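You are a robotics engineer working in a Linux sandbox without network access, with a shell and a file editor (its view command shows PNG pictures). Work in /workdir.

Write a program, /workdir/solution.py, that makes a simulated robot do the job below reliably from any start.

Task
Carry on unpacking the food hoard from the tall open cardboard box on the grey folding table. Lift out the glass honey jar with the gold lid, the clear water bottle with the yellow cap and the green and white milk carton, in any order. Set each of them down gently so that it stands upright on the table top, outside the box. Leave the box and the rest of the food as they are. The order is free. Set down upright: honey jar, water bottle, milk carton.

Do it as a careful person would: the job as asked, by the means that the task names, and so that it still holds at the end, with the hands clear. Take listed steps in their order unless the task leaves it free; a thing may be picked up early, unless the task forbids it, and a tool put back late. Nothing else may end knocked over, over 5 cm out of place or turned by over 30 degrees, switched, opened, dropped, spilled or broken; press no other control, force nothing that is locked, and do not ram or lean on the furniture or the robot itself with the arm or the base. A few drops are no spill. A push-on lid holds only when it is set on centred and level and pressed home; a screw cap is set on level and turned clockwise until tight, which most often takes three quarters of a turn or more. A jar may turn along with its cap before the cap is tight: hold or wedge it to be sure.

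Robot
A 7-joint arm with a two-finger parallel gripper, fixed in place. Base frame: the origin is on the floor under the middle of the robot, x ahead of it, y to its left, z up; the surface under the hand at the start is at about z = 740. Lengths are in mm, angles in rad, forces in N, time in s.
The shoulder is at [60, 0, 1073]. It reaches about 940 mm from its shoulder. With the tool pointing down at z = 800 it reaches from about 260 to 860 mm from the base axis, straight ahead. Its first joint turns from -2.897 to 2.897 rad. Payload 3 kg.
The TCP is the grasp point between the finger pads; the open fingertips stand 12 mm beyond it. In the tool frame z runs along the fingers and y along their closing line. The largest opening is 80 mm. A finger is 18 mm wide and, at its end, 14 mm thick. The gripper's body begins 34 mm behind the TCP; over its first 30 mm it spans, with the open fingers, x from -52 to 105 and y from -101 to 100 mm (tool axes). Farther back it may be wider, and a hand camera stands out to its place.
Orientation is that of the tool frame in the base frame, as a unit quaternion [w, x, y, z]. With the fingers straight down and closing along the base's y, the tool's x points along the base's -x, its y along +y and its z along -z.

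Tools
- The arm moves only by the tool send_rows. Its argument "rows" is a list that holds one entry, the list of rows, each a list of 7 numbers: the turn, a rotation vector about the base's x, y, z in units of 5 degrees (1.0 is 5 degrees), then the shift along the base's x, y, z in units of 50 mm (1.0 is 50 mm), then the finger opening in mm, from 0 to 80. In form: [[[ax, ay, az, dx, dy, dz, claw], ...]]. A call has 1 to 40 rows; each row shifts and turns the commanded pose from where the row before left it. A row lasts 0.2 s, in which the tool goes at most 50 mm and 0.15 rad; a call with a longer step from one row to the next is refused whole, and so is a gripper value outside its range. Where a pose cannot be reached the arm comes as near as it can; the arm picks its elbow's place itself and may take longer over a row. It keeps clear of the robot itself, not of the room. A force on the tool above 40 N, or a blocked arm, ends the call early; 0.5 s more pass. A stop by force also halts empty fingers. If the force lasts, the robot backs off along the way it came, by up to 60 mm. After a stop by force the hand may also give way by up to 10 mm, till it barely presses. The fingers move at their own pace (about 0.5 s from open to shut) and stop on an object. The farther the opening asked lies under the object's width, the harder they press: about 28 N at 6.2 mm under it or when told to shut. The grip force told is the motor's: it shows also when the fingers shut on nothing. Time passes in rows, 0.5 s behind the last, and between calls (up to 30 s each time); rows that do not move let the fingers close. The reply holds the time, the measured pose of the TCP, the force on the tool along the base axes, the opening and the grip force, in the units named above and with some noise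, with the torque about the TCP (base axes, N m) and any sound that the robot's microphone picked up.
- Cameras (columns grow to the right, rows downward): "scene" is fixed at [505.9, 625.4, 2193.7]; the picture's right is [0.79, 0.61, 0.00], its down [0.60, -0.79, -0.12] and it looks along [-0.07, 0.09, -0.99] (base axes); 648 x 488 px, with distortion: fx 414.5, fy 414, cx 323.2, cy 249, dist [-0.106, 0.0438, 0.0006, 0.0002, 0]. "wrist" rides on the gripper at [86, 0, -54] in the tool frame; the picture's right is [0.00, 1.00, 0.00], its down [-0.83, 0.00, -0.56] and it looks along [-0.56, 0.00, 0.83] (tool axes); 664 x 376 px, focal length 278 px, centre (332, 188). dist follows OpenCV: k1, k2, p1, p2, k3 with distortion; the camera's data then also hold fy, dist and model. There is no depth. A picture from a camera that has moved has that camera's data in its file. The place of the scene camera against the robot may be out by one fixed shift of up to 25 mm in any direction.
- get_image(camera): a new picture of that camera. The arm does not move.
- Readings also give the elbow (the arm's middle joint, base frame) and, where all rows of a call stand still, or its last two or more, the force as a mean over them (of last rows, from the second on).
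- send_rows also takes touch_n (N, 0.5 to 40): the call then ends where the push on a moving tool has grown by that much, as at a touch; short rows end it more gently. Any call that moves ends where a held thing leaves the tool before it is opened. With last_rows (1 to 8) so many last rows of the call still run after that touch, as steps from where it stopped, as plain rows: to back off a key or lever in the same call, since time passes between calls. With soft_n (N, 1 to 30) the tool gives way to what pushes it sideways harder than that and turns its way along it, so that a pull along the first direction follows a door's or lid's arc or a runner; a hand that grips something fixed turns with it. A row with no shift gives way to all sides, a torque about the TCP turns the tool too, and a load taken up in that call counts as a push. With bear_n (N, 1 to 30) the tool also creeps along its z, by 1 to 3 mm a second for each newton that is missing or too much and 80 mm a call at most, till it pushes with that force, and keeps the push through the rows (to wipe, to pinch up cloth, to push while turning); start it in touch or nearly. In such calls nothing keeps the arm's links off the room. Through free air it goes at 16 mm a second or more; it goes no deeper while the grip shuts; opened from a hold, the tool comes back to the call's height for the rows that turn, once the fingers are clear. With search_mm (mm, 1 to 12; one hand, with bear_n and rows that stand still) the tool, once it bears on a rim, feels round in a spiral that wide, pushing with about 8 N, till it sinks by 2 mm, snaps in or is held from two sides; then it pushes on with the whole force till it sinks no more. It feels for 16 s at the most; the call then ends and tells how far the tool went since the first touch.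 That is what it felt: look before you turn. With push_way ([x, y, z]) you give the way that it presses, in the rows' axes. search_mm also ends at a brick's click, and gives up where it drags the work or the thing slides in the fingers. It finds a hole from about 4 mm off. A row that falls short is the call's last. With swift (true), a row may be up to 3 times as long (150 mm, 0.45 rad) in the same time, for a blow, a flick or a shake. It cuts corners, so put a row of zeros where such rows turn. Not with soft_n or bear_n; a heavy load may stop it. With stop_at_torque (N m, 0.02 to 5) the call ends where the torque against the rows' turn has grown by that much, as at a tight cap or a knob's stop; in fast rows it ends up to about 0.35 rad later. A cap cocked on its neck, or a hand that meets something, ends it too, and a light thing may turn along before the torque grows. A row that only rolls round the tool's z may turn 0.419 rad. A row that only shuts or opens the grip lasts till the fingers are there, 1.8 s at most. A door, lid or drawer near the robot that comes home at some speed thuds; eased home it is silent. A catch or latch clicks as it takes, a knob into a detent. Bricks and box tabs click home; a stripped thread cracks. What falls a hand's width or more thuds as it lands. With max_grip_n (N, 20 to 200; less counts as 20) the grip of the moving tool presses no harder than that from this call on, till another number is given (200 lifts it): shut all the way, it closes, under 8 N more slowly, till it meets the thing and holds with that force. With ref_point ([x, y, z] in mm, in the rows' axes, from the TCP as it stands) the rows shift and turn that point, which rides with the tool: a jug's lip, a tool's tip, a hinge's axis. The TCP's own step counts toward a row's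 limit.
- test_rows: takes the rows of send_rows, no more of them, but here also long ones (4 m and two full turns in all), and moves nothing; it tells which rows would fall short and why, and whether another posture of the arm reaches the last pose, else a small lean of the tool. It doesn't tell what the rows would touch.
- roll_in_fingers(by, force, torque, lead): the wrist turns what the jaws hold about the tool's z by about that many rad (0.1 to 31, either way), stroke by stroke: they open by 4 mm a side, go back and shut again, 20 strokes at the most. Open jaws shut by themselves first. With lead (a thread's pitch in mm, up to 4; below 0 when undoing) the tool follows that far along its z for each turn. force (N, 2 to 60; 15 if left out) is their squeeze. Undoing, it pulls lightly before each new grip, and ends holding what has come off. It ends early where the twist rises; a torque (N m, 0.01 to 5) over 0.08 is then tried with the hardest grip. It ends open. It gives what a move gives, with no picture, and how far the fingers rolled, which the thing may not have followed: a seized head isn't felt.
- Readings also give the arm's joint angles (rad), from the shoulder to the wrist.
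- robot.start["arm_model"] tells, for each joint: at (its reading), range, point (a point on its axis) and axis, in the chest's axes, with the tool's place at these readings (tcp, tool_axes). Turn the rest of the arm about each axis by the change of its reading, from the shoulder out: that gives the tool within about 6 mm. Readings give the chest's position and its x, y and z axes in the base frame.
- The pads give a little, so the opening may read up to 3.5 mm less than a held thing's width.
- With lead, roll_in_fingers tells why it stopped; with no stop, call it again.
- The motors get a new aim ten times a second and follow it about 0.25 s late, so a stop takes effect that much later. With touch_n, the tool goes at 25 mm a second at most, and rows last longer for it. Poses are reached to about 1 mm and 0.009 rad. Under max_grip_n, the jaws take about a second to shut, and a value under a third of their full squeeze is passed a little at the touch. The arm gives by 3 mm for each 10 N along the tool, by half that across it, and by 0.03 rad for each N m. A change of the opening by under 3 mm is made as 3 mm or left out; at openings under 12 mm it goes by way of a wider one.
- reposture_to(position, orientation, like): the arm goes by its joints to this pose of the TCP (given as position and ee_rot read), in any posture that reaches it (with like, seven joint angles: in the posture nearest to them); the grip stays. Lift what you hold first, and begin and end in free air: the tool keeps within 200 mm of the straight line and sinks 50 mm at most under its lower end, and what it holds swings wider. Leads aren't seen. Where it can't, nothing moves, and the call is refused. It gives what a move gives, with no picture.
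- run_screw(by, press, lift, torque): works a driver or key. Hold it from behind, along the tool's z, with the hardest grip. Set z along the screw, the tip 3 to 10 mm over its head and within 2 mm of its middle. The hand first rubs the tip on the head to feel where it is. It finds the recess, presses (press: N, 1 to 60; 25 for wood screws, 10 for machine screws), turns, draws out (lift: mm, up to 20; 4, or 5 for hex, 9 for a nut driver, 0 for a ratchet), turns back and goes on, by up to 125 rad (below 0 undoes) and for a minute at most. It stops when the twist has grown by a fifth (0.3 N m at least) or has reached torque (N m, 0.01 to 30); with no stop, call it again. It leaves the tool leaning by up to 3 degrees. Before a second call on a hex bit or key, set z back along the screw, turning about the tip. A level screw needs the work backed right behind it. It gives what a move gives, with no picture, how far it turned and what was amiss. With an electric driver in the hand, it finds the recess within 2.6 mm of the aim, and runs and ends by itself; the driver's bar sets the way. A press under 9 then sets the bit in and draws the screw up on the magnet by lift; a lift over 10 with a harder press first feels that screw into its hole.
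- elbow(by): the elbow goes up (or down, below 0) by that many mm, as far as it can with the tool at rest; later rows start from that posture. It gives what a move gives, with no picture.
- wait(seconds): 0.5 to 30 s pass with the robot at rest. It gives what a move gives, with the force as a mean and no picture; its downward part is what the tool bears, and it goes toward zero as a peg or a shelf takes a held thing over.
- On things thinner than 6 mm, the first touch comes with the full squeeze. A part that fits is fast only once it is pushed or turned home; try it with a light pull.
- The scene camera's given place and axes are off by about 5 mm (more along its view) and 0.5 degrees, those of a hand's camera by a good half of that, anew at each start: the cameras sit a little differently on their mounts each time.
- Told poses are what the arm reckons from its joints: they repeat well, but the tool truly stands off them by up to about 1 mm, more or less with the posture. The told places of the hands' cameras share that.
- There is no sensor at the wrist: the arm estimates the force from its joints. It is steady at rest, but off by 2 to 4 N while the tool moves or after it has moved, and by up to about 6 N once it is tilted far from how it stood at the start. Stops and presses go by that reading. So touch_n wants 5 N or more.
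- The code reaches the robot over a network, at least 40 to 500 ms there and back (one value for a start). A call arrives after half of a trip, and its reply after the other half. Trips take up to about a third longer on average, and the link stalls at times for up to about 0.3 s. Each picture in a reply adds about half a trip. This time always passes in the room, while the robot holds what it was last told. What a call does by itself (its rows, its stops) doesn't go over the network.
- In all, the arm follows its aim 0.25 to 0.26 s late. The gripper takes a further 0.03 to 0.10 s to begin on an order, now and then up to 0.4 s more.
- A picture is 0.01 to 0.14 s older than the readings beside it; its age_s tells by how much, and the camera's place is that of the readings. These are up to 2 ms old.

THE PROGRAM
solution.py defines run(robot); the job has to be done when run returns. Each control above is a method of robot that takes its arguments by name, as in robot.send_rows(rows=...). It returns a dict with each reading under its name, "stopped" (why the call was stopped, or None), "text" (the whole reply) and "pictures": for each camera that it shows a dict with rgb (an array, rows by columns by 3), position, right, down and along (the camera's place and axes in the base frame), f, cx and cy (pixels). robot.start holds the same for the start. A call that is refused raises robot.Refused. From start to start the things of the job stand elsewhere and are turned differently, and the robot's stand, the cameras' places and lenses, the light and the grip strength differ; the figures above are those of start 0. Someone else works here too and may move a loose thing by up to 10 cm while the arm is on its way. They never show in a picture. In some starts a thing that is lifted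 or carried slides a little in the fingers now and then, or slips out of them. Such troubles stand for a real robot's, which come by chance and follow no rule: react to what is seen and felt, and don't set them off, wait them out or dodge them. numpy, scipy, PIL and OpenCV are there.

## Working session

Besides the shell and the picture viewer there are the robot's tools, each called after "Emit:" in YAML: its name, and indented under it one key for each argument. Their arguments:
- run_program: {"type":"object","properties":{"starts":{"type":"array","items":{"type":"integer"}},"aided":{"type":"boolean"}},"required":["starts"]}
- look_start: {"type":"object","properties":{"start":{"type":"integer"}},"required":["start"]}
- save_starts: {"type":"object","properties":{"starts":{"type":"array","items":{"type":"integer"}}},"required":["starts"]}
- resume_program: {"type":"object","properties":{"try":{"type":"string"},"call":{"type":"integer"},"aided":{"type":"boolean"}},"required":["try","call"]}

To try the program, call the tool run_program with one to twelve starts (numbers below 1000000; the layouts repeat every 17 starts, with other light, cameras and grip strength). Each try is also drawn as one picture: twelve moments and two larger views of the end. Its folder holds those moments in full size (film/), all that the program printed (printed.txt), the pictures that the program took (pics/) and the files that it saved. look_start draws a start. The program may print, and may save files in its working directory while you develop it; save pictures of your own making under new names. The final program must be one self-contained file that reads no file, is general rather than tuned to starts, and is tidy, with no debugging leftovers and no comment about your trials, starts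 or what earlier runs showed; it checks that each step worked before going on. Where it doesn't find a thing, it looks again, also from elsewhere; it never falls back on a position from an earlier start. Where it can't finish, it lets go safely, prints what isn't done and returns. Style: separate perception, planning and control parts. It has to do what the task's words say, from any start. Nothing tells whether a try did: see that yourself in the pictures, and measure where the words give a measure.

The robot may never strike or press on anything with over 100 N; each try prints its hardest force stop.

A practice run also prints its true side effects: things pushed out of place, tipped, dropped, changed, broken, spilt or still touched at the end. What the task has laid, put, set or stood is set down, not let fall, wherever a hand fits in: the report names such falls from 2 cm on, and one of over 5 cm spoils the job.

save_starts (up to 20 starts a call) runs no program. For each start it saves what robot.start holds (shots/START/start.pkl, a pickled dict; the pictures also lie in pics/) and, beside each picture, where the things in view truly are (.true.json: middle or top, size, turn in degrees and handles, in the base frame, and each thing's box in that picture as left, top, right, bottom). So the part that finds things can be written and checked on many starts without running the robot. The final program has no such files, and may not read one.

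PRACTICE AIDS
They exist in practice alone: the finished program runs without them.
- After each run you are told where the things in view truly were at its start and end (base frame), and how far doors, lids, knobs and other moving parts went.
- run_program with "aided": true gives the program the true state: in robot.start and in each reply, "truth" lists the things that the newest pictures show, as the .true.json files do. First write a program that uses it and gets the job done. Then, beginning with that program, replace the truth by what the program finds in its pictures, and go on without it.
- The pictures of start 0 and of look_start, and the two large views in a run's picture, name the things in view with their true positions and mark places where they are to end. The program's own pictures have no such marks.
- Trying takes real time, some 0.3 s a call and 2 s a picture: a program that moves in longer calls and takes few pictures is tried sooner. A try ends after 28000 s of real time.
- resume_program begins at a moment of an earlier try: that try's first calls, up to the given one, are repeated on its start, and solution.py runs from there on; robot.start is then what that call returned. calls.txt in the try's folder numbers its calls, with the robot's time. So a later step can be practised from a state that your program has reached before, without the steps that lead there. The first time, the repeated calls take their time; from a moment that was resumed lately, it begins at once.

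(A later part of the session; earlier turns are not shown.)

```bash
cd /workdir; sed -n 1,520p solution.py
```

```text
"""Lift the honey jar, the water bottle and the milk carton out of the box and stand them on the table.

Lengths are in mm, angles in rad, forces in N; places are in the robot's base frame.
"""
import copy
import itertools
from collections import Counter
from dataclasses import dataclass, replace

import cv2
import numpy as np
from scipy import ndimage
from scipy.spatial.transform import Rotation

# ======================================================================================
# The things
# ======================================================================================

TABLE_Z = 740.0
UP = np.array([0.0, 0.0, 1.0])


def heading_vector(angle):
    angle = np.asarray(angle, float)
    return np.stack([np.cos(angle), np.sin(angle), np.zeros_like(angle)], -1)


def wrap(angle, period=2 * np.pi):
    return (angle + period / 2) % period - period / 2


def prism(centre, yaw, half_length, half_width, radius, low, high):
    """An upright prism over a rectangle that is grown by a radius."""
    return [centre[0], centre[1], yaw, half_length, half_width, radius, low, high]


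def clearance(centres, sizes, prisms):
    """Least distance between bodies and upright prisms, for each pose.

    centres is (poses, bodies, 3); sizes gives each body as an upright cylinder with a rounded skin:
    (radius, half height, skin).
    """
    least = np.full(len(centres), np.inf)
    for x, y, yaw, half_length, half_width, radius, low, high in prisms:
        dx, dy = centres[..., 0] - x, centres[..., 1] - y
        u = np.abs(dx * np.cos(yaw) + dy * np.sin(yaw)) - half_length
        v = np.abs(dy * np.cos(yaw) - dx * np.sin(yaw)) - half_width
        level = np.hypot(np.maximum(u, 0), np.maximum(v, 0)) + np.minimum(np.maximum(u, v), 0) - radius - sizes[:, 0]
        upright = np.abs(centres[..., 2] - (low + high) / 2) - (high - low) / 2 - sizes[:, 1]
        gap = np.hypot(np.maximum(level, 0), np.maximum(upright, 0)) + np.minimum(np.maximum(level, upright), 0)
        least = np.minimum(least, (gap - sizes[:, 2]).min(1))
    return least


@dataclass(frozen=True)
class Kind:
    """The shape of one of the three things, and where it is held."""
    name: str
    height: float        # from the foot to the top of the lid or cap
    parts: tuple         # (half length, half width, radius, low, high) above the foot
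    grip_width: float
    grip_depths: tuple   # deepest and shallowest place of the pads' middle under the top

    @property
    def is_round(self):
        return self.parts[0][0] == 0

    @property
    def radius(self):
        half_length, half_width, radius = self.parts[0][:3]
        return float(np.hypot(half_length, half_width)) + radius


JAR = Kind("honey jar", 100.0, ((0, 0, 35, 0, 72), (0, 0, 30, 72, 100)), 70.0, (31.0, 9.0))
BOTTLE = Kind("water bottle", 217.0, ((0, 0, 32, 0, 160), (0, 0, 23, 160, 183), (0, 0, 16, 183, 217)),
              31.0, (23.0, 9.0))
CARTON = Kind("milk carton", 207.0, ((45, 30.5, 0, 0, 190), (0, 0, 15, 190, 207)), 61.0, (34.0, 14.0))
KINDS = (JAR, BOTTLE, CARTON)


@dataclass(frozen=True)
class Thing:
    """A thing of the job at its place."""
    kind: Kind
    top: np.ndarray      # middle of the top of its lid or cap
    yaw: float = 0.0     # heading of its long side, or of its foot if it is askew
    leans: bool = False  # a round thing that has toppled against something in the box
    lies: bool = False   # a round thing on its side, on the table

    @property
    def is_askew(self):
        return self.leans or self.lies

    @property
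    def foot_z(self):
        return self.top[2] - self.kind.height

    def prisms(self):
        if self.lies:
            return [prism(self.top + (self.kind.height - (low + high) / 2) * heading_vector(self.yaw), self.yaw,
                          (high - low) / 2, r, 0, TABLE_Z, self.top[2] + r) for _, _, r, low, high in self.kind.parts]
        return [prism(self.top, self.yaw, a, b, r, self.foot_z + low, self.foot_z + high)
                for a, b, r, low, high in self.kind.parts]

    def corners(self, margin):
        """Corners of a body that encloses the thing with a margin."""
        ring = (self.kind.radius + margin) * heading_vector(np.linspace(0, 2 * np.pi, 12, endpoint=False))
        footward = heading_vector(self.yaw) if self.lies else -UP
        return np.concatenate([self.top + ring, self.top + ring + self.kind.height * footward])

    def gap_to(self, prisms):
        """Least distance between the thing's body and the prisms."""
        a, b, radius, low, high = self.kind.parts[0]
        outline = {(u * a, v * b) for u in np.linspace(-1, 1, 13) for v in np.linspace(-1, 1, 9)
                   if max(abs(u), abs(v)) == 1}
        ahead, side = heading_vector(self.yaw), heading_vector(self.yaw + np.pi / 2)
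        middle = self.top + ((low + high) / 2 - self.kind.height) * UP
        centres = np.array([middle + u * ahead + v * side for u, v in outline])
        return clearance(centres[None], np.tile([radius, (high - low) / 2, 0.0], (len(centres), 1)), prisms)[0]


@dataclass(frozen=True)
class Clutter:
    """Something on the table that is only to be kept clear of."""
    top: np.ndarray
    radius: float
    height: float

    def prisms(self):
        return [prism(self.top, 0.0, 0, 0, self.radius, self.top[2] - self.height, self.top[2])]


@dataclass(frozen=True)
class Box:
    """The open box; its lid lies folded out flat, with the tuck flap standing up at its edge."""
    centre: np.ndarray   # middle of the opening, at the height of the rim
    lid_heading: float

    HEIGHT, HALF_WIDTH, HALF_LENGTH, LID_WIDTH, FLAP_HEIGHT, WALL = 290.0, 74.0, 156.0, 142.0, 36.0, 4.0

    def local(self, points):
        """How far points are from the box's middle: across it, toward the lid, and along it."""
        offset = np.asarray(points)[..., :2] - self.centre[:2]
        c, s = np.cos(self.lid_heading), np.sin(self.lid_heading)
        return offset[..., 0] * c + offset[..., 1] * s, offset[..., 1] * c - offset[..., 0] * s

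    def point(self, across, along):
        """The point at the height of the rim that lies this far across and along the box."""
        return self.centre + [across, along] @ heading_vector([self.lid_heading, self.lid_heading + np.pi / 2])

    def holds(self, point):
        across, along = self.local(point)
        return abs(across) < self.HALF_WIDTH and abs(along) < self.HALF_LENGTH

    def corners(self, margin):
        """Corners of the box's body, grown by a margin."""
        return np.array([self.point(u * (self.HALF_WIDTH + margin), v * (self.HALF_LENGTH + margin)) + z * UP
                         for u in (-1, 1) for v in (-1, 1) for z in (-self.HEIGHT, self.FLAP_HEIGHT)])

    def prisms(self, padding=0.0):
        """The walls, thickened outward by a padding, the lid and the flaps."""
        w, n, rim = self.HALF_WIDTH, self.HALF_LENGTH, self.centre[2]
        t, floor = (self.WALL + padding) / 2, rim - self.HEIGHT
        inset = self.WALL - t
        slabs = [(w - inset, 0, t, n, floor, rim), (inset - w, 0, t, n, floor, rim),
                 (0, n - inset, w, t, floor, rim), (0, inset - n, w, t, floor, rim),
                 (w + self.LID_WIDTH / 2, 0, self.LID_WIDTH / 2, n + 6, rim - 8, rim),
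                 (w + self.LID_WIDTH, 0, 8, n + 6, rim - 8, rim + self.FLAP_HEIGHT),
                 (-w - 17, 0, 17, 32, rim - 35, rim)]
        return [prism(self.point(u, v), self.lid_heading, a, b, 0, low, high) for u, v, a, b, low, high in slabs]


# ======================================================================================
# Perception
# ======================================================================================

def ramp(values, low, high):
    """Zero up to the first bound, one from the second on, and straight in between."""
    return np.clip((values - low) / (high - low), 0.0, 1.0).astype(np.float32)


def white_balanced(rgb):
    """Scales the colours so that the bright, nearly grey surfaces (table, fingers) are grey."""
    rgb = rgb.astype(np.float32)
    high, low = rgb.max(2), rgb.min(2)
    grey = (high - low < 0.24 * high) & (high > 90) & (high < 250)
    if grey.mean() > 0.02:
        reference = np.median(rgb[grey] / rgb[grey].mean(1, keepdims=True), axis=0)
        rgb = np.minimum(rgb / reference, 255 / reference.max()).astype(np.float32)
    return rgb


class View:
    """One picture with its camera, and how much each pixel looks like the materials of the job."""

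    def __init__(self, picture):
        self.position = np.array(picture["position"], float)
        self.axes = np.array([picture["right"], picture["down"], picture["along"]], float)
        self.focal = np.array([picture["f"], picture.get("fy", picture["f"])], float)
        self.middle = np.array([picture["cx"], picture["cy"]], float) - 0.5
        self.distortion = np.array(picture.get("dist", np.zeros(5)), float)
        self.rgb = cv2.GaussianBlur(white_balanced(picture["rgb"]), (0, 0), 0.7)
        self.seen = np.ones(self.rgb.shape[:2], np.float32)
        red, green, blue = self.rgb.transpose(2, 0, 1)
        hue, saturation, value = cv2.cvtColor(self.rgb, cv2.COLOR_RGB2HSV).transpose(2, 0, 1)
        self.saturation, self.value = saturation, value
        self.yellowness = np.minimum(red, green) - blue - 0.8 * np.abs(red - green)
        self.greenness = green - np.maximum(red, blue) - np.maximum(red - blue, 0)
        self.yellow = ramp(self.yellowness / (value + 40), 0.07, 0.15)
        self.green = ramp(self.greenness / (value + 40), 0.08, 0.2)
        self.lime = ramp(hue, 60, 68) * ramp(hue, 112, 100) * ramp(saturation, 0.35, 0.45) * ramp(value, 15, 30)
        self.card = (ramp(hue, 10, 18) * ramp(hue, 46, 39) * ramp(saturation, 0.14, 0.24)
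                     * ramp(saturation, 0.8, 0.68) * ramp(value, 12, 30))

    def project(self, points):
        """Pixels of points; those behind the camera or far off its view land outside the picture."""
        local = (np.asarray(points, float) - self.position) @ self.axes.T
        depth = np.maximum(local[..., 2], 1e-3)
        x, y = np.clip(local[..., 0] / depth, -2, 2), np.clip(local[..., 1] / depth, -2, 2)
        k1, k2, p1, p2, k3 = self.distortion
        r2 = np.minimum(x * x + y * y, 1.5)
        scale = 1 + r2 * (k1 + r2 * (k2 + r2 * k3))
        bent = [x * scale + 2 * p1 * x * y + p2 * (r2 + 2 * x * x), y * scale + p1 * (r2 + 2 * y * y) + 2 * p2 * x * y]
        return np.stack(bent, -1) * self.focal + self.middle

    def slope(self, floor):
        """How fast the brightness changes, as a share of itself plus a floor, per pixel."""
        shade = np.log(cv2.GaussianBlur(self.value, (0, 0), 0.8) + floor)
        return np.hypot(cv2.Sobel(shade, -1, 1, 0), cv2.Sobel(shade, -1, 0, 1)) / 8

    def silhouette(self, points):
        """One where a convex body covers the picture, else zero."""
        return cv2.fillConvexPoly(np.zeros_like(self.seen), cv2.convexHull(self.project(points).astype(np.int32)), 1.0)

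    def hide(self, points):
        """Marks what lies behind a convex body as not seen."""
        self.seen = self.seen * (1.0 - self.silhouette(points))

    def without(self, things):
        """A copy in which the things are hidden."""
        view = copy.copy(self)
        for thing in things:
            view.hide(thing.corners(0.0))
        return view

    @staticmethod
    def sample(image, pixels):
        """Values of an image at a two-dimensional array of pixels; zero outside it."""
        return cv2.remap(image, pixels.astype(np.float32), None, cv2.INTER_LINEAR)


class WristCamera:
    """Makes views of the hand's pictures; where the fingers appear tells how the camera sits on its mount."""

    # Ends of the two seams between a finger's white shank and its dark pad: x, y beyond the pad's face, z.
    SEAMS = np.array([[(11.1, 8.0, 7.1), (11.1, 7.8, -6.1)], [(11.1, 6.2, -7.6), (11.1, -1.3, -15.3)]])
    FINGER = [(x, y, z) for x in (-15, 15) for y, z in ((-5, 17), (21, 17), (-5, -10), (24, -5), (2, -34), (42, -34))]
    MOST_SIGHTINGS = 7

    def __init__(self):
        self._offsets = []

    @staticmethod
    def _on_fingers(points, side, position, rotation, opening):
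        return position + rotation.apply((np.reshape(points, (-1, 3)) + [0, opening / 2, 0]) * [1, side, 1])

    def _offset(self, view, position, rotation, opening):
        """The shift of the camera (tool axes) that lays the seams on the edges in the picture."""
        seams = np.linspace(self.SEAMS[:, 0], self.SEAMS[:, 1], 10, axis=1)
        white, dark = [np.concatenate([self._on_fingers(seams + [0, beside, 0], side, position, rotation, opening)
                                       for side in (-1, 1)]) for beside in (0.5, -0.5)]
        shade, offset = np.log(view.value + 20), np.zeros(3)
        for step, count in ((1.0, 10), (0.25, 5)):
            trials = offset + step * np.array(list(itertools.product(range(-count, count + 1), repeat=3)))
            shifts = rotation.apply(trials)[:, None]
            on_white, on_dark = [view.sample(shade, view.project(points - shifts)) for points in (white, dark)]
            contrast = (on_white - on_dark).reshape(-1, 4, 10).mean(2)
            offset = trials[np.argmax(np.sqrt(np.maximum(contrast, 0)).sum(1))]
        return offset

    def calibrate(self, picture, position, rotation, opening):
        if len(self._offsets) < self.MOST_SIGHTINGS:
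            self._offsets.append(self._offset(View(picture), position, rotation, opening))

    def view(self, picture, position, rotation, opening):
        view = View(picture)
        view.position += rotation.apply(np.median(self._offsets, axis=0))
        for side in (-1, 1):
            view.hide(self._on_fingers(self.FINGER, side, position, rotation, opening))
        return view


class Grid:
    """A level square of cells around a point."""

    def __init__(self, centre, half_size, cell):
        self.cell = cell
        steps = np.arange(-half_size, half_size + cell / 2, cell)
        self.xy = np.stack(np.meshgrid(centre[0] + steps, centre[1] + steps), -1)

    def at(self, z):
        return np.dstack([self.xy, np.full(self.xy.shape[:2], float(z))])

    def offsets(self, half_size):
        """Offsets in x and y of a filter's cells from its middle."""
        steps = self.cell * np.arange(-int(half_size / self.cell), int(half_size / self.cell) + 1)
        return np.meshgrid(steps, steps)


def mean_under(image, seen, region):
    """Mean of the seen part of an image under a region laid on each cell, and the share that is seen."""
    kernel = (region / region.sum()).astype(np.float32)
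    share = cv2.filter2D(seen, -1, kernel, borderType=cv2.BORDER_CONSTANT)
    return cv2.filter2D(image * seen, -1, kernel, borderType=cv2.BORDER_CONSTANT) / np.maximum(share, 0.05), share


def robust_fit(misfit, parameters, guess, stiffness, scale):
    """Gauss-Newton steps in which misfits far beyond the scale count little."""
    for _ in range(5):
        errors = misfit(parameters)
        slopes = np.column_stack([(misfit(parameters + 0.1 * step) - errors) / 0.1 for step in np.eye(len(parameters))])
        weighted = slopes.T / (1 + (errors / scale) ** 2)
        parameters = parameters - np.linalg.solve(weighted @ slopes + np.diag(stiffness ** 2),
                                                  weighted @ errors + stiffness ** 2 * (parameters - guess))
    return parameters


def fit_outline(outline, guess, views, material, searches, stiffness):
    """Fits a model's outline to the places where a material ends.

    outline(parameters, view, frozen) gives points and their outward directions, with the parts that face
    the camera chosen as for the frozen parameters; searches are the distances (mm) within which an edge
    is sought, round by round; stiffness ties each parameter to its guess.
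    Returns the parameters and the share of the outline in sight that lies on an edge.
    """
    parameters, support = np.array(guess, float), 0.0
    for search in searches:
        edges = [find_edges(*outline(parameters, view), view, material(view), search) for view in views]
        if sum(len(edge[0]) for edge in edges) < 12:
            return parameters, 0.0

        def misfit(trial, start=parameters, edges=edges):
            return np.concatenate([np.sum((view.project(outline(trial, view, start)[0][index]) - pixels) * normals, 1)
                                   for view, (index, pixels, normals, _) in zip(views, edges)])

        parameters = robust_fit(misfit, parameters, guess, stiffness, 0.25 * search + 0.3)
        support = np.sum(np.abs(misfit(parameters)) < 1.5) / sum(edge[3] for edge in edges)
    return parameters, support


def find_edges(points, outward, view, material, search):
    """Where the material falls off most steeply near each point of an outline.

    Returns the points that have such an edge, its pixels and normals, and how many points are in sight.
    """
    pixels = view.project(points)
    across = view.project(points + np.cross(UP, outward)) - pixels
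    normals = across[:, ::-1] * [1, -1] / np.maximum(np.linalg.norm(across, axis=1, keepdims=True), 1e-6)
    normals *= np.sign(np.sum(normals * (view.project(points + outward) - pixels), 1, keepdims=True))
    reach = max(search * view.focal[0] / np.linalg.norm(points.mean(0) - view.position), 2.0)
    steps = np.arange(-np.ceil(reach) - 1, np.ceil(reach) + 1.1, 0.25)
    lines = pixels[:, None] + steps[:, None] * normals[:, None]
    profile = View.sample(material, lines)
    fall = profile[:, :-8] - profile[:, 8:]
    best = np.argmax(fall * (1 - 0.3 * (steps[4:-4] / reach) ** 2), 1)
    strength = fall[np.arange(len(fall)), best]
    in_sight = View.sample(view.seen, lines).min(1) > 0.99
    index = np.flatnonzero(in_sight & (strength > 7) & (best > 0) & (best < fall.shape[1] - 1))
    return index, lines[index, best[index] + 4], normals[index], int(in_sight.sum())


def rectangle_outline(half_length, half_width, count):
    """Points on a rectangle's four sides and their outward directions, as (along, across) pairs."""
    run = np.linspace(-0.88, 0.88, count)
    ones = np.ones(count)
    points = np.concatenate([np.column_stack(pair) for pair in ((ones, run), (-ones, run), (run, ones), (run, -ones))])
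    return points * [half_length, half_width], np.trunc(points)


class CapFinder:
    """Finds a thing by its round yellow or gold top."""

    def __init__(self, kind, radius, depth, height):
        self.kind, self.radius, self.height = kind, radius, height
        self.depth = depth                                 # of the rounded upper edge, under the top
        self.inside, self.outside = (0.45 * radius, radius - 1.0), (radius + 3.0, radius + 11.0)

    @staticmethod
    def colour(view):
        return view.yellow

    def _outline(self, top, view, frozen=None):
        outward = heading_vector(np.linspace(0, 2 * np.pi, 48, endpoint=False))
        faces_camera = outward @ (view.position - (top if frozen is None else frozen)) > self.radius
        return top + self.radius * outward - (self.depth + self.height * faces_camera[:, None]) * UP, outward

    def refine(self, thing, views, searches=(6.0, 3.0, 1.5), z_stiffness=0.05):
        """The thing as its edges show it, and the share of its outline that they bear out."""
        top, support = fit_outline(self._outline, thing.top, views, lambda view: view.yellowness, searches,
                                   np.array([0.01, 0.01, z_stiffness]))
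        return replace(thing, top=top), support

    def guess(self, face, views):
        return Thing(self.kind, face + self.depth * UP)


class CartonFinder:
    """Finds the carton by its green top face."""

    kind = CARTON
    half_length, half_width, depth = 45.8, 29.1, 15.0
    inside, outside = (20.0, 30.0), (56.0, 68.0)      # rings that lie on the face and off it
    lever = 50.0                                      # the turn is fitted as an arc of this radius

    @staticmethod
    def colour(view):
        return view.green

    def _outline(self, parameters, view, frozen=None):
        points, outward = rectangle_outline(self.half_length, self.half_width, 14)
        plane = heading_vector(parameters[3] / self.lever + np.array([0, np.pi / 2]))
        return parameters[:3] + points @ plane, outward @ plane

    def refine(self, thing, views, searches=(8.0, 4.0, 2.0, 1.5), z_stiffness=0.05):
        """The thing as its edges show it, and the share of its outline that they bear out."""
        guess = np.append(thing.top - self.depth * UP, thing.yaw * self.lever)
        fitted, support = fit_outline(self._outline, guess, views, lambda view: view.greenness, searches,
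                                      np.array([0.01, 0.01, z_stiffness, 0.01]))
        return replace(thing, top=fitted[:3] + self.depth * UP, yaw=fitted[3] / self.lever), support

    def guess(self, face, views):
        def contrast(yaw):
            total = 0.0
            for view in views:
                points, outward = self._outline(np.append(face, yaw * self.lever), view)
                colour = View.sample(view.green, view.project([points - 5 * outward, points + 7 * outward]))
                total += np.sum(colour[0] - colour[1])
            return total
        return Thing(CARTON, face + self.depth * UP, max(np.radians(np.arange(0, 180, 5)), key=contrast))


FINDERS = {JAR: CapFinder(JAR, 28.0, 1.1, 16.0), BOTTLE: CapFinder(BOTTLE, 15.0, 1.1, 18.0), CARTON: CartonFinder()}
LEAST_SUPPORT = 0.5


def find_thing(kind, views, grid, tops):
    """Seeks a thing with its top at one of some heights over a grid; returns it or None."""
    finder = FINDERS[kind]
    distance = np.hypot(*grid.offsets(finder.outside[1]))
    inside, outside = [((distance >= low) & (distance <= high)) for low, high in (finder.inside, finder.outside)]
    best, face = 0.0, None
    for top in tops:
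        points = grid.at(top - finder.depth)
        total = weight = 0.0
        for view in views:
            pixels = view.project(points)
            colour, seen = View.sample(finder.colour(view), pixels), View.sample(view.seen, pixels)
            within, share = mean_under(colour, seen, inside)
            total = total + share * (within - mean_under(colour, seen, outside)[0])
            weight = weight + share
        score = total / np.maximum(weight, min(len(views), 1.6))
        if score.max() > best:
            best, face = score.max(), points.reshape(-1, 3)[np.argmax(score)]
    if best < 0.35:
        return None
    thing, support = finder.refine(finder.guess(face, views), views)
    return thing if support > LEAST_SUPPORT else None


def fit_standing(thing, views, least_support):
    """Fits a thing that is taken to stand on the table; None if the views do not bear that out."""
    finder, top = FINDERS[thing.kind], TABLE_Z + thing.kind.height
    thing = replace(thing, top=np.array([*thing.top[:2], top]))
    free, support = finder.refine(thing, views, z_stiffness=0.2)
    if support < least_support or abs(free.top[2] - top) > 20.0:
        return None
    return finder.refine(replace(thing, yaw=free.yaw), views, z_stiffness=10.0)[0]


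def match_box(view, grid):
    """The box that best explains the cardboard in one view, and how well (0 to 1)."""
    points = grid.at(TABLE_Z + Box.HEIGHT)
    pixels = view.project(points)
    card, seen = View.sample(view.card, pixels), View.sample(view.seen, pixels)
    lit = np.percentile(view.value[view.card > 0.8], 75) if (view.card > 0.8).any() else 255.0
    value = View.sample(view.value, pixels) / lit
    lid = card * ramp(value, 0.45, 0.7)
    goods = View.sample(np.maximum(view.yellow, view.green), pixels)
    hollow = np.maximum(card * ramp(value, 0.75, 0.5), goods)
    x, y = grid.offsets(290.0)
    best, box = -1.0, None
    for heading in np.radians(np.arange(0, 360, 6)):
        across, along = Box(np.zeros(3), heading).local(np.dstack([x, y]))
        off = np.maximum(np.abs(along) - Box.HALF_LENGTH,
                         np.abs(across - Box.LID_WIDTH / 2) - Box.HALF_WIDTH - Box.LID_WIDTH / 2)
        on_lid, lid_share = mean_under(lid, seen, (off < 0) & (across > Box.HALF_WIDTH))
        within, share = mean_under(hollow - lid, seen, (off < 0) & (across < Box.HALF_WIDTH))
        around = mean_under(card, seen, (off > 3) & (off < 40))[0]
        score = (on_lid + within - around) / 1.7 * ramp(np.minimum(share, lid_share), 0.2, 0.7)
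        if score.max() > best:
            best, box = score.max(), Box(points.reshape(-1, 3)[np.argmax(score)], heading)
    return box, best


def refine_box(box, views):
    """Fits the outer edge of the box's rim in views from over its opening; None if it is not there."""
    points, outward = rectangle_outline(Box.HALF_WIDTH, Box.HALF_LENGTH, 24)
    free = (outward[:, 0] < 1) & ((outward[:, 0] == 0) | (np.abs(points[:, 1]) > 45))
    points = points @ [[0.95, -0.03], [-0.025, 0.981]] + [0.0, 1.7]      # the card is warped inward at the rim
    lever = 150.0                                                        # the turn is fitted as an arc of this radius

    def outline(parameters, view, frozen=None):
        plane = heading_vector(parameters[3] / lever + np.array([0, np.pi / 2]))
        return parameters[:3] + points[free] @ plane, outward[free] @ plane

    fitted, support = fit_outline(outline, np.append(box.centre, box.lid_heading * lever), views,
                                  lambda view: 60 * view.card, (16.0, 8.0, 4.0, 3.0), np.array([0.01, 0.01, 0.5, 0.01]))
    return Box(fitted[:3], fitted[3] / lever) if support > 0.35 else None
```

```bash
cd /workdir; sed -n 520,1085p solution.py
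```

```text
def find_lamp(views):
    """The desk lamp, as upright cylinders round the space that looks lime green in all the views that show it."""
    grid, heights = Grid(np.zeros(2), 1300.0, 20.0), TABLE_Z + np.arange(20.0, 420.0, 25.0)
    limes = [cv2.dilate(view.lime, np.ones((13, 13))) for view in views]
    clutter = []
    for z in heights:
        pixels = [view.project(grid.at(z)) for view in views]
        seen = np.array([view.sample(view.seen, spots) > 0.9 for view, spots in zip(views, pixels)])
        lime = np.array([view.sample(image, spots) > 0.5 for view, image, spots in zip(views, limes, pixels)])
        parts, count = ndimage.label((seen.sum(0) > 1) & (lime | ~seen).all(0))
        for cells in (grid.xy[parts == label] for label in range(1, count + 1)):
            if len(cells) >= 12:
                centre, radius = cv2.minEnclosingCircle(cells.astype(np.float32))
                clutter.append(Clutter(np.array([*centre, z + 12.5]), radius, 25.0))
    return clutter


def bare_table(view):
    """Smooth, grey, bright pixels, with the specks and stains among them."""
    grey = (view.saturation < 0.2) & (view.seen > 0)
    if not (grey & (view.value > 60)).any():
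        return np.zeros_like(view.seen)
    grey &= view.value > 0.42 * np.percentile(view.value[grey & (view.value > 60)], 70)
    pixel_size = (view.position[2] - TABLE_Z) / view.focal[0]
    flaws, count = ndimage.label(ndimage.binary_dilation((view.slope(10.0) > 0.019) | ~grey))
    sizes = np.array([0] + [max(part.stop - part.start for part in flaw) for flaw in ndimage.find_objects(flaws)])
    coloured = np.bincount(flaws[(view.saturation > 0.25) | (view.seen == 0)], minlength=count + 1) > 0
    harmless = (sizes * pixel_size < 90.0) & ~coloured
    harmless[0] = True

    # Red print on a pale ground is the lid of a white pack, whose own edges may be too faint to see.
    red, green, blue = view.rgb.transpose(2, 0, 1)
    redness = (red - green - np.maximum(green - blue, 0)) / (view.value + 40)
    pale = cv2.erode(((view.saturation < 0.35) & (view.value > 60)).astype(np.float32), np.ones((7, 7)))
    ink = pale * (redness - np.maximum(mean_under(redness, pale, np.ones((25, 25)))[0], 0) > 0.02)
    patch = int(30.0 / pixel_size) | 1
    ink = (ink > 0) & (cv2.blur(ink, (patch, patch)) > 0.06)
    printed = ndimage.distance_transform_edt(~ink) * pixel_size < 38.0 if ink.any() else ink
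    return (harmless[flaws] & ~printed).astype(np.float32)


def find_lying(kind, views, grid):
    """Seeks a round thing on its side, by its cap and by its body against the bare table; returns it or None."""
    if not (kind.is_round and views):
        return None
    cap, points = FINDERS[kind], grid.at(TABLE_Z + kind.radius)
    count, colour, solid = np.sum([[View.sample(image * view.seen, view.project(points))
                                    for image in (1, view.yellow, ramp(view.slope(80.0), 0.008, 0.025))]
                                   for view in views], axis=0)
    colour, solid, seen = colour / np.maximum(count, 1), solid / np.maximum(count, 1), np.minimum(count, 1)
    x, y = grid.offsets(kind.height + 25.0)

    def contrast(image, yaw, low, high, radius):
        along, across = x * np.cos(yaw) + y * np.sin(yaw), y * np.cos(yaw) - x * np.sin(yaw)
        off = np.maximum(np.abs(along - (low + high) / 2) - (high - low) / 2, np.abs(across) - radius)
        within, share = mean_under(image, seen, off < 0)
        return share * (within - mean_under(image, seen, (off >= 0) & (off < 0.8 * radius))[0])

    best, thing = 0.12, None
    for yaw in np.radians(np.arange(0, 360, 2 * grid.cell)):
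        score = (np.maximum(contrast(colour, yaw, 0, cap.height, cap.radius), 0)
                 * contrast(solid, yaw, 0.2 * kind.height, kind.height + 4.0, kind.radius + 4.0))
        if score.max() > best:
            best, thing = score.max(), Thing(kind, points.reshape(-1, 3)[np.argmax(score)], yaw, lies=True)
    return thing


class TableMap:
    """How far each place on the table top is from its edge and from everything that is not bare table."""

    def __init__(self, views, standing=(), earlier=None):
        """The known things that stand on the table leave it as bare as an earlier map found it."""
        self.grid = Grid(np.zeros(2), 1200.0, 5.0)
        was_bare = earlier is not None and earlier.room > 0
        self.room = np.max([self._room(view, standing, was_bare) for view in views], axis=0)

    def _room(self, view, standing, was_bare):
        pixels = view.project(self.grid.at(TABLE_Z))
        bare = View.sample(bare_table(view), pixels) > 0.9
        for thing in standing:
            bare |= was_bare & (View.sample(view.silhouette(thing.corners(20.0)), pixels) > 0)
        parts, _ = ndimage.label(bare)
        areas = np.bincount(parts.ravel()) * self.grid.cell ** 2
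        return ndimage.distance_transform_edt(bare & (areas[parts] > 200.0 ** 2)) * self.grid.cell

    def spots(self, least_room):
        """Places, a finger's width apart, that have this much room, and their room."""
        xy, room = self.grid.xy[::4, ::4], self.room[::4, ::4]
        return xy[room > least_room], room[room > least_room]

# ======================================================================================
# Planning
# ======================================================================================
# A pose is [x, y, z, heading, lean]: the TCP, the heading of the hand's camera side, and how far
# the fingers lean from straight down toward that heading. The closing line is always level.

PAD_MIDDLE, PAD_HALF = 3.0, 9.0      # the pads' middle beyond the TCP, and half their side
FULL_OPENING = 80.0
HOVER = 70.0                         # height above a grasp from which the hand comes down


def tool_axes(poses):
    """Rotation matrices (columns: the tool's x, y, z) of poses."""
    poses = np.asarray(poses, float)
    ahead, lean = heading_vector(poses[..., 3]), poses[..., 4:5]
    z = ahead * np.sin(lean) - UP * np.cos(lean)
    x = ahead * np.cos(lean) + UP * np.sin(lean)
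    return np.stack([x, np.cross(z, x), z], -1)


def shifted(pose, shift):
    return np.concatenate([pose[:3] + shift, pose[3:]])


def at_height(pose, z):
    return shifted(pose, (z - pose[2]) * UP)


def poses_along(waypoints, step=20.0):
    """Poses at short intervals on the straight legs between waypoints."""
    poses = [np.asarray(waypoints[0], float)[None]]
    for a, b in zip(waypoints, waypoints[1:]):
        length = max(np.linalg.norm(b[:3] - a[:3]), 150 * np.abs(b[3:] - a[3:]).max())
        poses.append(np.linspace(a, b, int(length / step) + 2)[1:])
    return np.concatenate(poses)


def lattice(xs, ys, zs, radius):
    """Balls (x, y, z, radius) on a lattice."""
    return np.array([[x, y, z, radius] for x in xs for y in ys for z in zs], float)


def corner_angle(a, b, opposite):
    """The angle between the sides a and b of a triangle."""
    return np.arccos(np.clip((a ** 2 + b ** 2 - opposite ** 2) / (2 * a * b), -1, 1))


class ArmModel:
    """Reach and bulk of the arm with its elbow up."""

    REACH_MARGIN, JOINT_MARGIN = 14.0, 0.12
    BEARINGS = (-2.6, 2.4)   # the post on the robot's stand is beyond the last
    # Balls (x, y, z, radius) in the tool frame: the back of the hand, and its front in outline or in detail.
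    HAND_BACK = np.concatenate([lattice((55, 72, 90), (0,), (-55,), 24), lattice((-42,), (-42,), (-128,), 36),
                                lattice((0,), (0,), (-120, -155, -195, -235), 54)])
    HAND_OUTLINE = np.concatenate([lattice((0,), (-52, 52), (0, -20), 19), lattice((-40,), (0,), (-65,), 36),
                                   lattice((0,), np.linspace(-78, 78, 7), (-62,), 34)])
    HAND_DETAIL = np.concatenate([lattice((-20, -7, 7, 20), np.linspace(-100, 100, 17), (-34,), 3),
                                  lattice((-26, 26), np.linspace(-100, 100, 11), (-55, -80), 3),
                                  lattice((-53, -36), (-30, 0, 30), (-44, -64, -86), 3)])
    FINGER = ((12, 16), (3, 16), (-5, 17), (-23, 28))      # thickness along the tool's z
    # Balls (back along the forearm, to its left, radius) from the wrist on.
    FOREARM = np.array([(0, 0, 66), (60, 0, 64), (130, 0, 64), (200, 0, 66), (270, 0, 70), (340, 0, 80),
                        (0, 80, 58), (60, 85, 48), (130, 70, 46)], float)

    def __init__(self, start):
        model = start["arm_model"]
        points = np.array(model["point"]) + np.array(start["chest position"])
        tcp = np.array(model["tcp"]) + np.array(start["chest position"])
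        self.shoulder, self.ranges = points[1], np.array(model["range"])
        self.upper = np.linalg.norm(points[3] - points[1])
        self.fore = np.linalg.norm(points[5] - points[3])
        self.upper_bend = np.arccos(np.dot(points[3] - points[1], model["axis"][2]) / self.upper)
        self.fore_bend = np.arccos(np.dot(points[5] - points[3], model["axis"][4]) / self.fore)
        to_wrist, tool_z = points[5] - tcp, np.array(model["tool_axes"][2])
        self.tool_length = -np.dot(to_wrist, tool_z)
        self.wrist_offset = np.linalg.norm(to_wrist + self.tool_length * tool_z)

    def bearing(self, points):
        offset = np.asarray(points)[..., :2] - self.shoulder[:2]
        return np.arctan2(offset[..., 1], offset[..., 0])

    def joints(self, pose):
        """The joint angles of a pose that leans straight away from the robot."""
        bearing, lean, offset = self.bearing(pose), pose[4], pose[:3] - self.shoulder
        out = np.hypot(*offset[:2]) - self.tool_length * np.sin(lean) - self.wrist_offset * np.cos(lean)
        up = offset[2] + self.tool_length * np.cos(lean) - self.wrist_offset * np.sin(lean)
        distance, tilt = np.hypot(out, up), np.arctan2(out, up)
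        upper = tilt - corner_angle(self.upper, distance, self.fore) - self.upper_bend
        fore = tilt + corner_angle(self.fore, distance, self.upper) + self.fore_bend
        return np.array([bearing, upper, 0.0, fore - upper, 0.0, np.pi - fore - lean, bearing - np.pi - pose[3]])

    def _posture(self, poses):
        """The wrist, the forearm's axis, the wrist's axis and whether the arm gets there."""
        axes = tool_axes(poses)
        z = axes[..., 2]
        hub = poses[:, :3] - self.tool_length * z
        outward = heading_vector(self.bearing(hub))
        outward -= z * np.sum(outward * z, 1, keepdims=True)
        outward /= np.linalg.norm(outward, axis=1, keepdims=True)
        wrist = hub - self.wrist_offset * outward
        span = wrist - self.shoulder
        distance = np.linalg.norm(span, axis=1)
        rise = np.arcsin(span[:, 2] / distance) - corner_angle(self.fore, distance, self.upper) - self.fore_bend
        forearm = heading_vector(self.bearing(wrist)) * np.cos(rise)[:, None] + UP * np.sin(rise)[:, None]
        bend = np.arctan2(np.sum(forearm * outward, 1), np.sum(forearm * z, 1))
        twist = -np.pi - (poses[:, 3] - self.bearing(hub))
        length = self.upper + self.fore
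        reached = ((distance < length - self.REACH_MARGIN) & (distance > 0.38 * length)
                   & (bend > self.ranges[5, 0] + 2 * self.JOINT_MARGIN) & (self.bearing(hub) < self.BEARINGS[1] + 0.01)
                   & (twist > self.ranges[6, 0] + self.JOINT_MARGIN) & (twist < self.ranges[6, 1] - self.JOINT_MARGIN))
        return wrist, forearm, np.cross(outward, z), reached

    def reaches(self, poses):
        return self._posture(np.atleast_2d(poses))[3]

    def above(self, poses, height):
        """Poses at a height over the given ones, drawn in toward the robot as far as the reach demands."""
        poses = np.array(poses, ndmin=2)
        poses[:, 2] = height
        for _ in range(8):
            poses[:, :3] -= 20.0 * ~self.reaches(poses)[:, None] * heading_vector(self.bearing(poses))
        return poses

    def clearance(self, poses, prisms, opening=None):
        """Clearance of the whole arm, minus infinity where it does not reach; in detail if an opening is given."""
        poses = np.atleast_2d(poses)
        front = [self.HAND_OUTLINE] if opening is None else [self.HAND_DETAIL] + [
            lattice((-PAD_HALF, 0, PAD_HALF), side * (opening / 2 + np.linspace(0, thick, 6)), (z,), 0)
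            for side in (-1, 1) for z, thick in self.FINGER]
        hand = np.concatenate([self.HAND_BACK, *front])
        wrist, forearm, left, reached = self._posture(poses)
        centres = np.concatenate([poses[:, None, :3] + hand[:, :3] @ tool_axes(poses).transpose(0, 2, 1),
                                  wrist[:, None] - self.FOREARM[:, :1] * forearm[:, None]
                                  + self.FOREARM[:, 1:2] * left[:, None]], axis=1)
        radii = np.concatenate([hand[:, 3], self.FOREARM[:, 2]])
        gaps = np.full(len(poses), -np.inf)
        if reached.any():
            gaps[reached] = clearance(centres[reached], np.column_stack([0 * radii, 0 * radii, radii]), prisms)
        return gaps


class ViewPlanner:
    """Chooses poses from which the hand's camera looks straight down, and the ways between them."""

    CAMERA, CAMERA_LEAN = np.array([86.0, 0.0, -54.0]), np.radians(34.0)
    WORK_RING = (420.0, 900.0)      # distances from the shoulder at which things are set down
    VIEW_RADIUS, MOST_VIEWS = 260.0, 4
    CLEAR_OF_POST = {520.0: 1.4, 720.0: 1.7}      # by the camera's distance, the last bearing clear of the post's head
    # Bearing, distance, height over the shoulder and lean: back from the post, up, and forward over its top.
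    OVER_THE_POST = ((2.75, 560, 220, 0.6), (2.75, 430, 530, 1.0), (2.75, 230, 750, 1.57), (1.4, 230, 750, 1.57))

    def __init__(self, arm):
        self.arm = arm

    def pose_over(self, spot, height):
        """The pose with the camera over a spot, or as near to that as the arm reaches."""
        radii = np.arange(420.0, 1000.0, 10.0)
        last_bearings = np.interp(radii, *zip(*self.CLEAR_OF_POST.items()))
        bearings = np.clip(self.arm.bearing(spot), self.arm.BEARINGS[0], last_bearings)
        cameras = [*self.arm.shoulder[:2], height] + radii[:, None] * heading_vector(bearings)
        poses = np.column_stack([cameras, bearings, np.full(len(radii), self.CAMERA_LEAN)])
        poses[:, :3] -= tool_axes(poses) @ self.CAMERA
        offsets = spot[:2] - cameras[:, :2]
        toward_fingers = np.maximum(-np.sum(offsets * heading_vector(bearings)[:, :2], 1), 0)
        miss = np.hypot(np.linalg.norm(offsets, axis=1), 2.5 * toward_fingers)
        return poses[np.argmin(np.where(self.arm.reaches(poses), miss, np.inf))]

    def swing(self, start, goal, step):
        """Waypoints on an arc round the shoulder, at most a step of bearing apart."""
        ends = np.array([start, goal])
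        bearings = self.arm.bearing(ends)
        radii = np.linalg.norm(ends[:, :2] - self.arm.shoulder[:2], axis=1)
        count = int(abs(bearings[1] - bearings[0]) / step) + 2
        poses = np.linspace(start, goal, count)
        poses[:, :2] = self.arm.shoulder[:2] + (np.linspace(*radii, count)[:, None]
< truncated lines 268-298 >
... out of reach."""
        distances = [np.linalg.norm(part.top[:2] - self.arm.shoulder[:2]) - part.radius for part in clutter]
        if min(distances, default=np.inf) > self.WORK_RING[1] + 100.0:
            return None
        bearing = self.arm.bearing(np.mean([part.top for part in clutter], axis=0))
        bearing += 0.3 * np.sign(wrap(bearing - self.arm.bearing(box.centre)))
        return (self.arm.shoulder + self.WORK_RING[1] * heading_vector(np.clip(bearing, *self.arm.BEARINGS)))[:2]


@dataclass(frozen=True)
class Grasp:
    """Where the fingers shut on a thing, and how wide they are on the way there."""
    thing: Thing
    pose: np.ndarray
    opening: float
    shortfall: float     # how much shallower than the best it holds the thing
    stops_at_rim: bool   # the box's rim keeps the fingers from going deeper

    CAP_DEPTH = 14.0     # a thing that is askew is held by its cap, this far from the top

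    @property
    def held(self):
        """The thing as it hangs in the fingers: one that was askew swings plumb."""
        if not self.thing.is_askew:
            return self.thing
        return Thing(self.thing.kind, self.pose[:3] + PAD_MIDDLE * tool_axes(self.pose)[:, 2] + self.CAP_DEPTH * UP)

    @property
    def hang(self):
        """How far the thing's foot is under the TCP."""
        return self.pose[2] - self.held.foot_z

    def carried_to(self, pose):
        """The thing when the hand has taken it to a pose."""
        turn = pose[3] - self.pose[3]
        offset = Rotation.from_rotvec(turn * UP).apply(self.held.top - self.pose[:3])
        return replace(self.held, top=pose[:3] + offset, yaw=self.thing.yaw + turn)

    def load_clearance(self, poses, prisms):
        """Clearance of the held thing at each pose."""
        kind = self.thing.kind
        half_length, half_width = kind.parts[0][:2]
        offsets = np.array([0.0] if kind.is_round else [-half_length / 2, half_length / 2])
        radius = kind.radius if kind.is_round else np.hypot(half_length / 2, half_width)
        middle = poses[:, :3] + (kind.height / 2 - self.hang) * UP
        centres = middle[:, None] + offsets[:, None] * heading_vector(poses[:, 3])[:, None]
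        return clearance(centres, np.array([[radius, kind.height / 2, 0.0]] * len(offsets)), prisms)


@dataclass(frozen=True)
class Transfer:
    """All that it takes to get one thing to its place on the table."""
    grasp: Grasp
    route: list          # poses from the lifted pose to just above the place
    place: np.ndarray    # the pose at which the thing stands on the table
    merit: float
    easing: tuple = None  # a grasp and a shift with which the thing has first to be set off the wall


def obstacles(box, things):
    return box.prisms() + [part for thing in things for part in thing.prisms()]


class GraspPlanner:
    """Finds how a thing can be held and lifted straight up."""

    LEANS = np.radians(np.arange(0, 51, 5))
    OVERFLY = 35.0       # gap between a carried thing's foot and what it passes over
    EASING = 15.0        # a thing that is shifted by this much in all still stands on what bore it
    WORTH_IT = 2.5       # the depth to be gained for which a narrower opening or another heading is taken

    def __init__(self, arm):
        self.arm = arm
        self._packed_at = {}     # for each kind, its first place across and along the box

    def _headings(self, thing):
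        """Headings with which the fingers can shut on the thing, the handiest first."""
        bearing = self.arm.bearing(thing.top)
        if thing.kind.is_round and not thing.is_askew:
            return bearing + np.radians([0, -15, 15, -30, -60, -90, -120])
        nearest = bearing + wrap(thing.yaw - bearing, np.pi)
        return nearest + np.radians([0, -180, -360, -15, -165, -195, -345] if thing.is_askew else [0, -180])

    @staticmethod
    def _pad_places(thing):
        """Places for the pads' middle, a millimetre apart, from the deepest up."""
        if thing.lies:
            return thing.top + Grasp.CAP_DEPTH * heading_vector(thing.yaw) + np.arange(9.0)[:, None] * UP
        deepest, shallowest = (8.0, -2.0) if thing.leans else thing.kind.grip_depths
        return thing.top - np.arange(deepest, shallowest - 0.1, -1.0)[:, None] * UP

    def deepest(self, thing, heading, lean, box, others):
        """The deepest grasp with this heading and lean, or None."""
        kind = thing.kind
        finger = tool_axes([0, 0, 0, heading, lean])[:, 2]
        poses = np.array([[*(pads - PAD_MIDDLE * finger), heading, lean] for pads in self._pad_places(thing)])
        things, options = [part for each in (thing, *others) for part in each.prisms()], []
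        for opening in sorted({min(FULL_OPENING, kind.grip_width + slack) for slack in (24, 11)}, reverse=True):
            clear_of_box = self.arm.clearance(poses, box.prisms(padding=20.0), opening) > 0.9
            clear_of_things = self.arm.clearance(poses, things, opening) > 0.9
            for first in np.flatnonzero(clear_of_box & clear_of_things)[:1]:
                at_rim = first > 0 and bool(clear_of_things[first - 1])
                options.append(Grasp(thing, poses[first], opening, float(first), at_rim))
        return min(options, default=None,
                   key=lambda grasp: grasp.shortfall + self.WORTH_IT * (grasp.opening < options[0].opening))

    def lifted(self, grasp, box):
        """The pose straight over a grasp at which the thing is clear of the box."""
        foot_z = box.centre[2] + self.OVERFLY if box.holds(grasp.thing.top) else TABLE_Z + HOVER
        return shifted(grasp.pose, max(foot_z - grasp.held.foot_z, HOVER) * UP)

    def approach(self, pose, box):
        """Waypoints from above everything down to the hover over a pose."""
        hover = shifted(pose, HOVER * UP)
        return [self.arm.above(hover, max(hover[2] + 20.0, box.centre[2] + 110.0))[0], hover]

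    def grasps(self, thing, box, others):
        """For each lean that serves, from the most upright hand on, the deepest grasp."""
        prisms = obstacles(box, others)
        for lean in self.LEANS:
            best = None
            for heading in self._headings(thing):
                rough = Grasp(thing, np.array([*self._pad_places(thing)[-1], heading, lean]), 0, 0, False)
                if not self.arm.reaches(shifted(self.lifted(rough, box), -20 * UP))[0]:
                    continue
                grasp = self.deepest(thing, heading, lean, box, others)
                if grasp is None or (best is not None and grasp.shortfall > best.shortfall - self.WORTH_IT):
                    continue
                way = poses_along([*self.approach(grasp.pose, box), grasp.pose, self.lifted(grasp, box)], 15.0)
                if self.arm.clearance(way, prisms, grasp.opening).min() > 0:
                    best = grasp
                    if best.shortfall < 3:
                        break
            if best is not None:
                yield best

    def easing(self, thing, box, others):
        """A grasp and a short level shift away from the wall that makes room for a deeper grasp, or None."""
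        grasp = next(self.grasps(thing, box, others), None) if box.holds(thing.top) else None
        if grasp is None or not grasp.stops_at_rim or thing.kind.is_round:
            return None
        inward = tool_axes(grasp.pose)[:, 1]
        inward = inward * np.sign(np.dot(inward, box.centre - thing.top))
        origin = box.point(*self._packed_at.setdefault(thing.kind, box.local(thing.top)))
        shift = inward * (self.EASING - np.dot(thing.top - origin, inward))
        moved = replace(thing, top=thing.top + shift)
        if np.dot(shift, inward) < 2.0 or moved.gap_to(obstacles(box, others)) < 1.0:
            return None
        deeper = self.deepest(moved, grasp.pose[3], grasp.pose[4], box, others)
        return (grasp, shift) if deeper is not None and deeper.shortfall < grasp.shortfall - 5 else None


class TransferPlanner:
    """Chooses places on the table, routes to them, and the order of the things."""

    LEAST_GAP, AMPLE_GAP = 15.0, 55.0
    LAST_DROP = 38.0     # the last part of the way down is plumb
    APART = 60.0         # places nearer to each other than this are not told apart
    ELSEWHERE = 100.0    # how far from a place that did not serve, or from where a thing fell, a fresh one lies

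    def __init__(self, arm):
        self.arm = arm
        self.grasping = GraspPlanner(arm)

    def _gaps(self, grasp, poses, prisms):
        return np.minimum(self.arm.clearance(poses, prisms), grasp.load_clearance(poses, prisms))

    def route(self, grasp, start, place, prisms):
        """Waypoints from the lifted pose to just above the place, or None."""
        above_all = max(part[7] for part in prisms) + self.grasping.OVERFLY + grasp.hang
        inward = -heading_vector(self.arm.bearing(start))
        for height in sorted({start[2], max(start[2], above_all)}):
            descent = [self.arm.above(place, height)[0], shifted(place, self.LAST_DROP * UP)]
            for draw_in in (0.0, 50.0, 100.0):
                waypoints = [start, shifted(start, draw_in * inward + (height - start[2]) * UP), *descent]
                poses = poses_along(waypoints, 15.0)
                gaps = self._gaps(grasp, poses, prisms)
                over_box = np.linalg.norm(poses[:, :2] - start[:2], axis=1) < 200
                if np.isfinite(gaps[0]) and np.all(gaps > np.where(over_box, min(27.0, gaps[0] - 2), self.LEAST_GAP)):
                    return waypoints
        return None

    def _way_down(self, grasp, places, height, prisms):
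        """The least gap on the way down to each place."""
        low, high = places + [0, 0, self.LAST_DROP, 0, 0], self.arm.above(places, height)
        gaps = np.full(len(places), np.inf)
        for poses in (places, high, low, (low + high) / 2, (3 * low + high) / 4, (low + 3 * high) / 4):
            keep = gaps > self.LEAST_GAP
            if keep.any():
                gaps[keep] = np.minimum(gaps[keep], self._gaps(grasp, poses[keep], prisms))
        return gaps

    def places(self, grasp, start, box, table):
        """Poses that stand the thing on free table, with the gaps that the table and the box leave there."""
        spots, room = table.spots(grasp.thing.kind.radius + self.LEAST_GAP)
        turns = np.radians([0, -45, -90, -180] if grasp.pose[4] < 0.2 else [0])
        places = np.concatenate([np.column_stack([spots, np.full(len(spots), TABLE_Z + grasp.hang),
                                                  self.arm.bearing(spots) + turn, np.full(len(spots), grasp.pose[4])])
                                 for turn in turns])
        gaps = np.minimum(np.tile(room, len(turns)) - grasp.thing.kind.radius,
                          self._way_down(grasp, places, start[2], box.prisms()))
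        return places[gaps > self.LEAST_GAP], gaps[gaps > self.LEAST_GAP]

    def transfers(self, grasp, start, places, gaps, box, others):
        """Transfers to places well apart from each other, the best first."""
        on_table = [part for thing in others if not box.holds(thing.top) for part in thing.prisms()]
        if on_table and len(places):
            gaps = np.minimum(gaps, self._way_down(grasp, places, start[2], on_table))
        distance = np.linalg.norm(places[:, :2] - self.arm.shoulder[:2], axis=1)
        way = np.linalg.norm(places[:, :2] - start[:2], axis=1)
        merit = (np.minimum(gaps, self.AMPLE_GAP) - 0.02 * np.abs(distance - 740) - 0.015 * way - 12 * grasp.pose[4]
                 - 3 * np.abs(places[:, 3] - grasp.pose[3]) - 30 * (way < self.ELSEWHERE))
        merit[gaps <= self.LEAST_GAP] = -np.inf
        for _ in range(12):
            if not np.isfinite(merit).any():
                return
            index = np.argmax(merit)
            route = self.route(grasp, start, places[index], obstacles(box, others))
            if route is not None:
                yield Transfer(grasp, route, places[index], merit[index])
            spent = self.APART / 2 if route is None else self.APART
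            merit[np.linalg.norm(places[:, :2] - places[index, :2], axis=1) < spent] = -np.inf

    def _options(self, thing, box, neighbours, table, may_ease):
        """The easing of a thing, if any, and its grasps after that, each with its lifted pose and its places."""
        easing = self.grasping.easing(thing, box, neighbours) if may_ease else None
        if easing is not None:
            thing = replace(thing, top=thing.top + easing[1])
        grasps = list(itertools.islice(self.grasping.grasps(thing, box, neighbours), 0, 5, 2))
        starts = [self.grasping.lifted(grasp, box) for grasp in grasps]
        return easing, [(grasp, start, *self.places(grasp, start, box, table)) for grasp, start in zip(grasps, starts)]

    def _choice(self, easing, options, box, others, count):
        """The best transfers among all the grasps of a thing, to places well apart from each other."""
        found = [replace(transfer, merit=transfer.merit - 1.5 * transfer.grasp.shortfall, easing=easing)
                 for option in options for transfer in itertools.islice(self.transfers(*option, box, others), count)]
        chosen = []
        for transfer in sorted(found, key=lambda option: -option.merit):
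            if all(np.linalg.norm(transfer.place[:2] - other.place[:2]) >= self.APART for other in chosen):
                chosen.append(transfer)
        return chosen[:count]

    def sequence(self, waiting, box, standing, table, may_ease):
        """Transfers for as many of the waiting things as can be had, with deep grasps and ample gaps."""
        known = {}

        def rank(steps):
            merits = [step.merit for step in steps]
            frees_leaning_first = any(step.grasp.thing.leans for step in steps[:1])
            return len(steps), frees_leaning_first, sum(merits) + min(merits, default=0.0)

        def extend(waiting, placed, width):
            plans = [[]]
            for thing in waiting:
                rest = [other for other in waiting if other is not thing]
                key = (thing.kind, *(other.kind for other in rest))
                if key not in known:
                    known[key] = self._options(thing, box, rest + standing, table, may_ease)
                for transfer in self._choice(*known[key], box, rest + standing + placed, width if rest else 1):
                    stood = transfer.grasp.carried_to(transfer.place)
                    plans.append([transfer] + extend(rest, placed + [stood], width // 2))
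            return max(plans, key=rank)

        steps = extend(waiting, [], 3)
        is_cramped = len(steps) < len(waiting) or min(step.merit for step in steps) < self.LEAST_GAP + 10.0
        return extend(waiting, [], 7) if is_cramped else steps

# ======================================================================================
# Control
```

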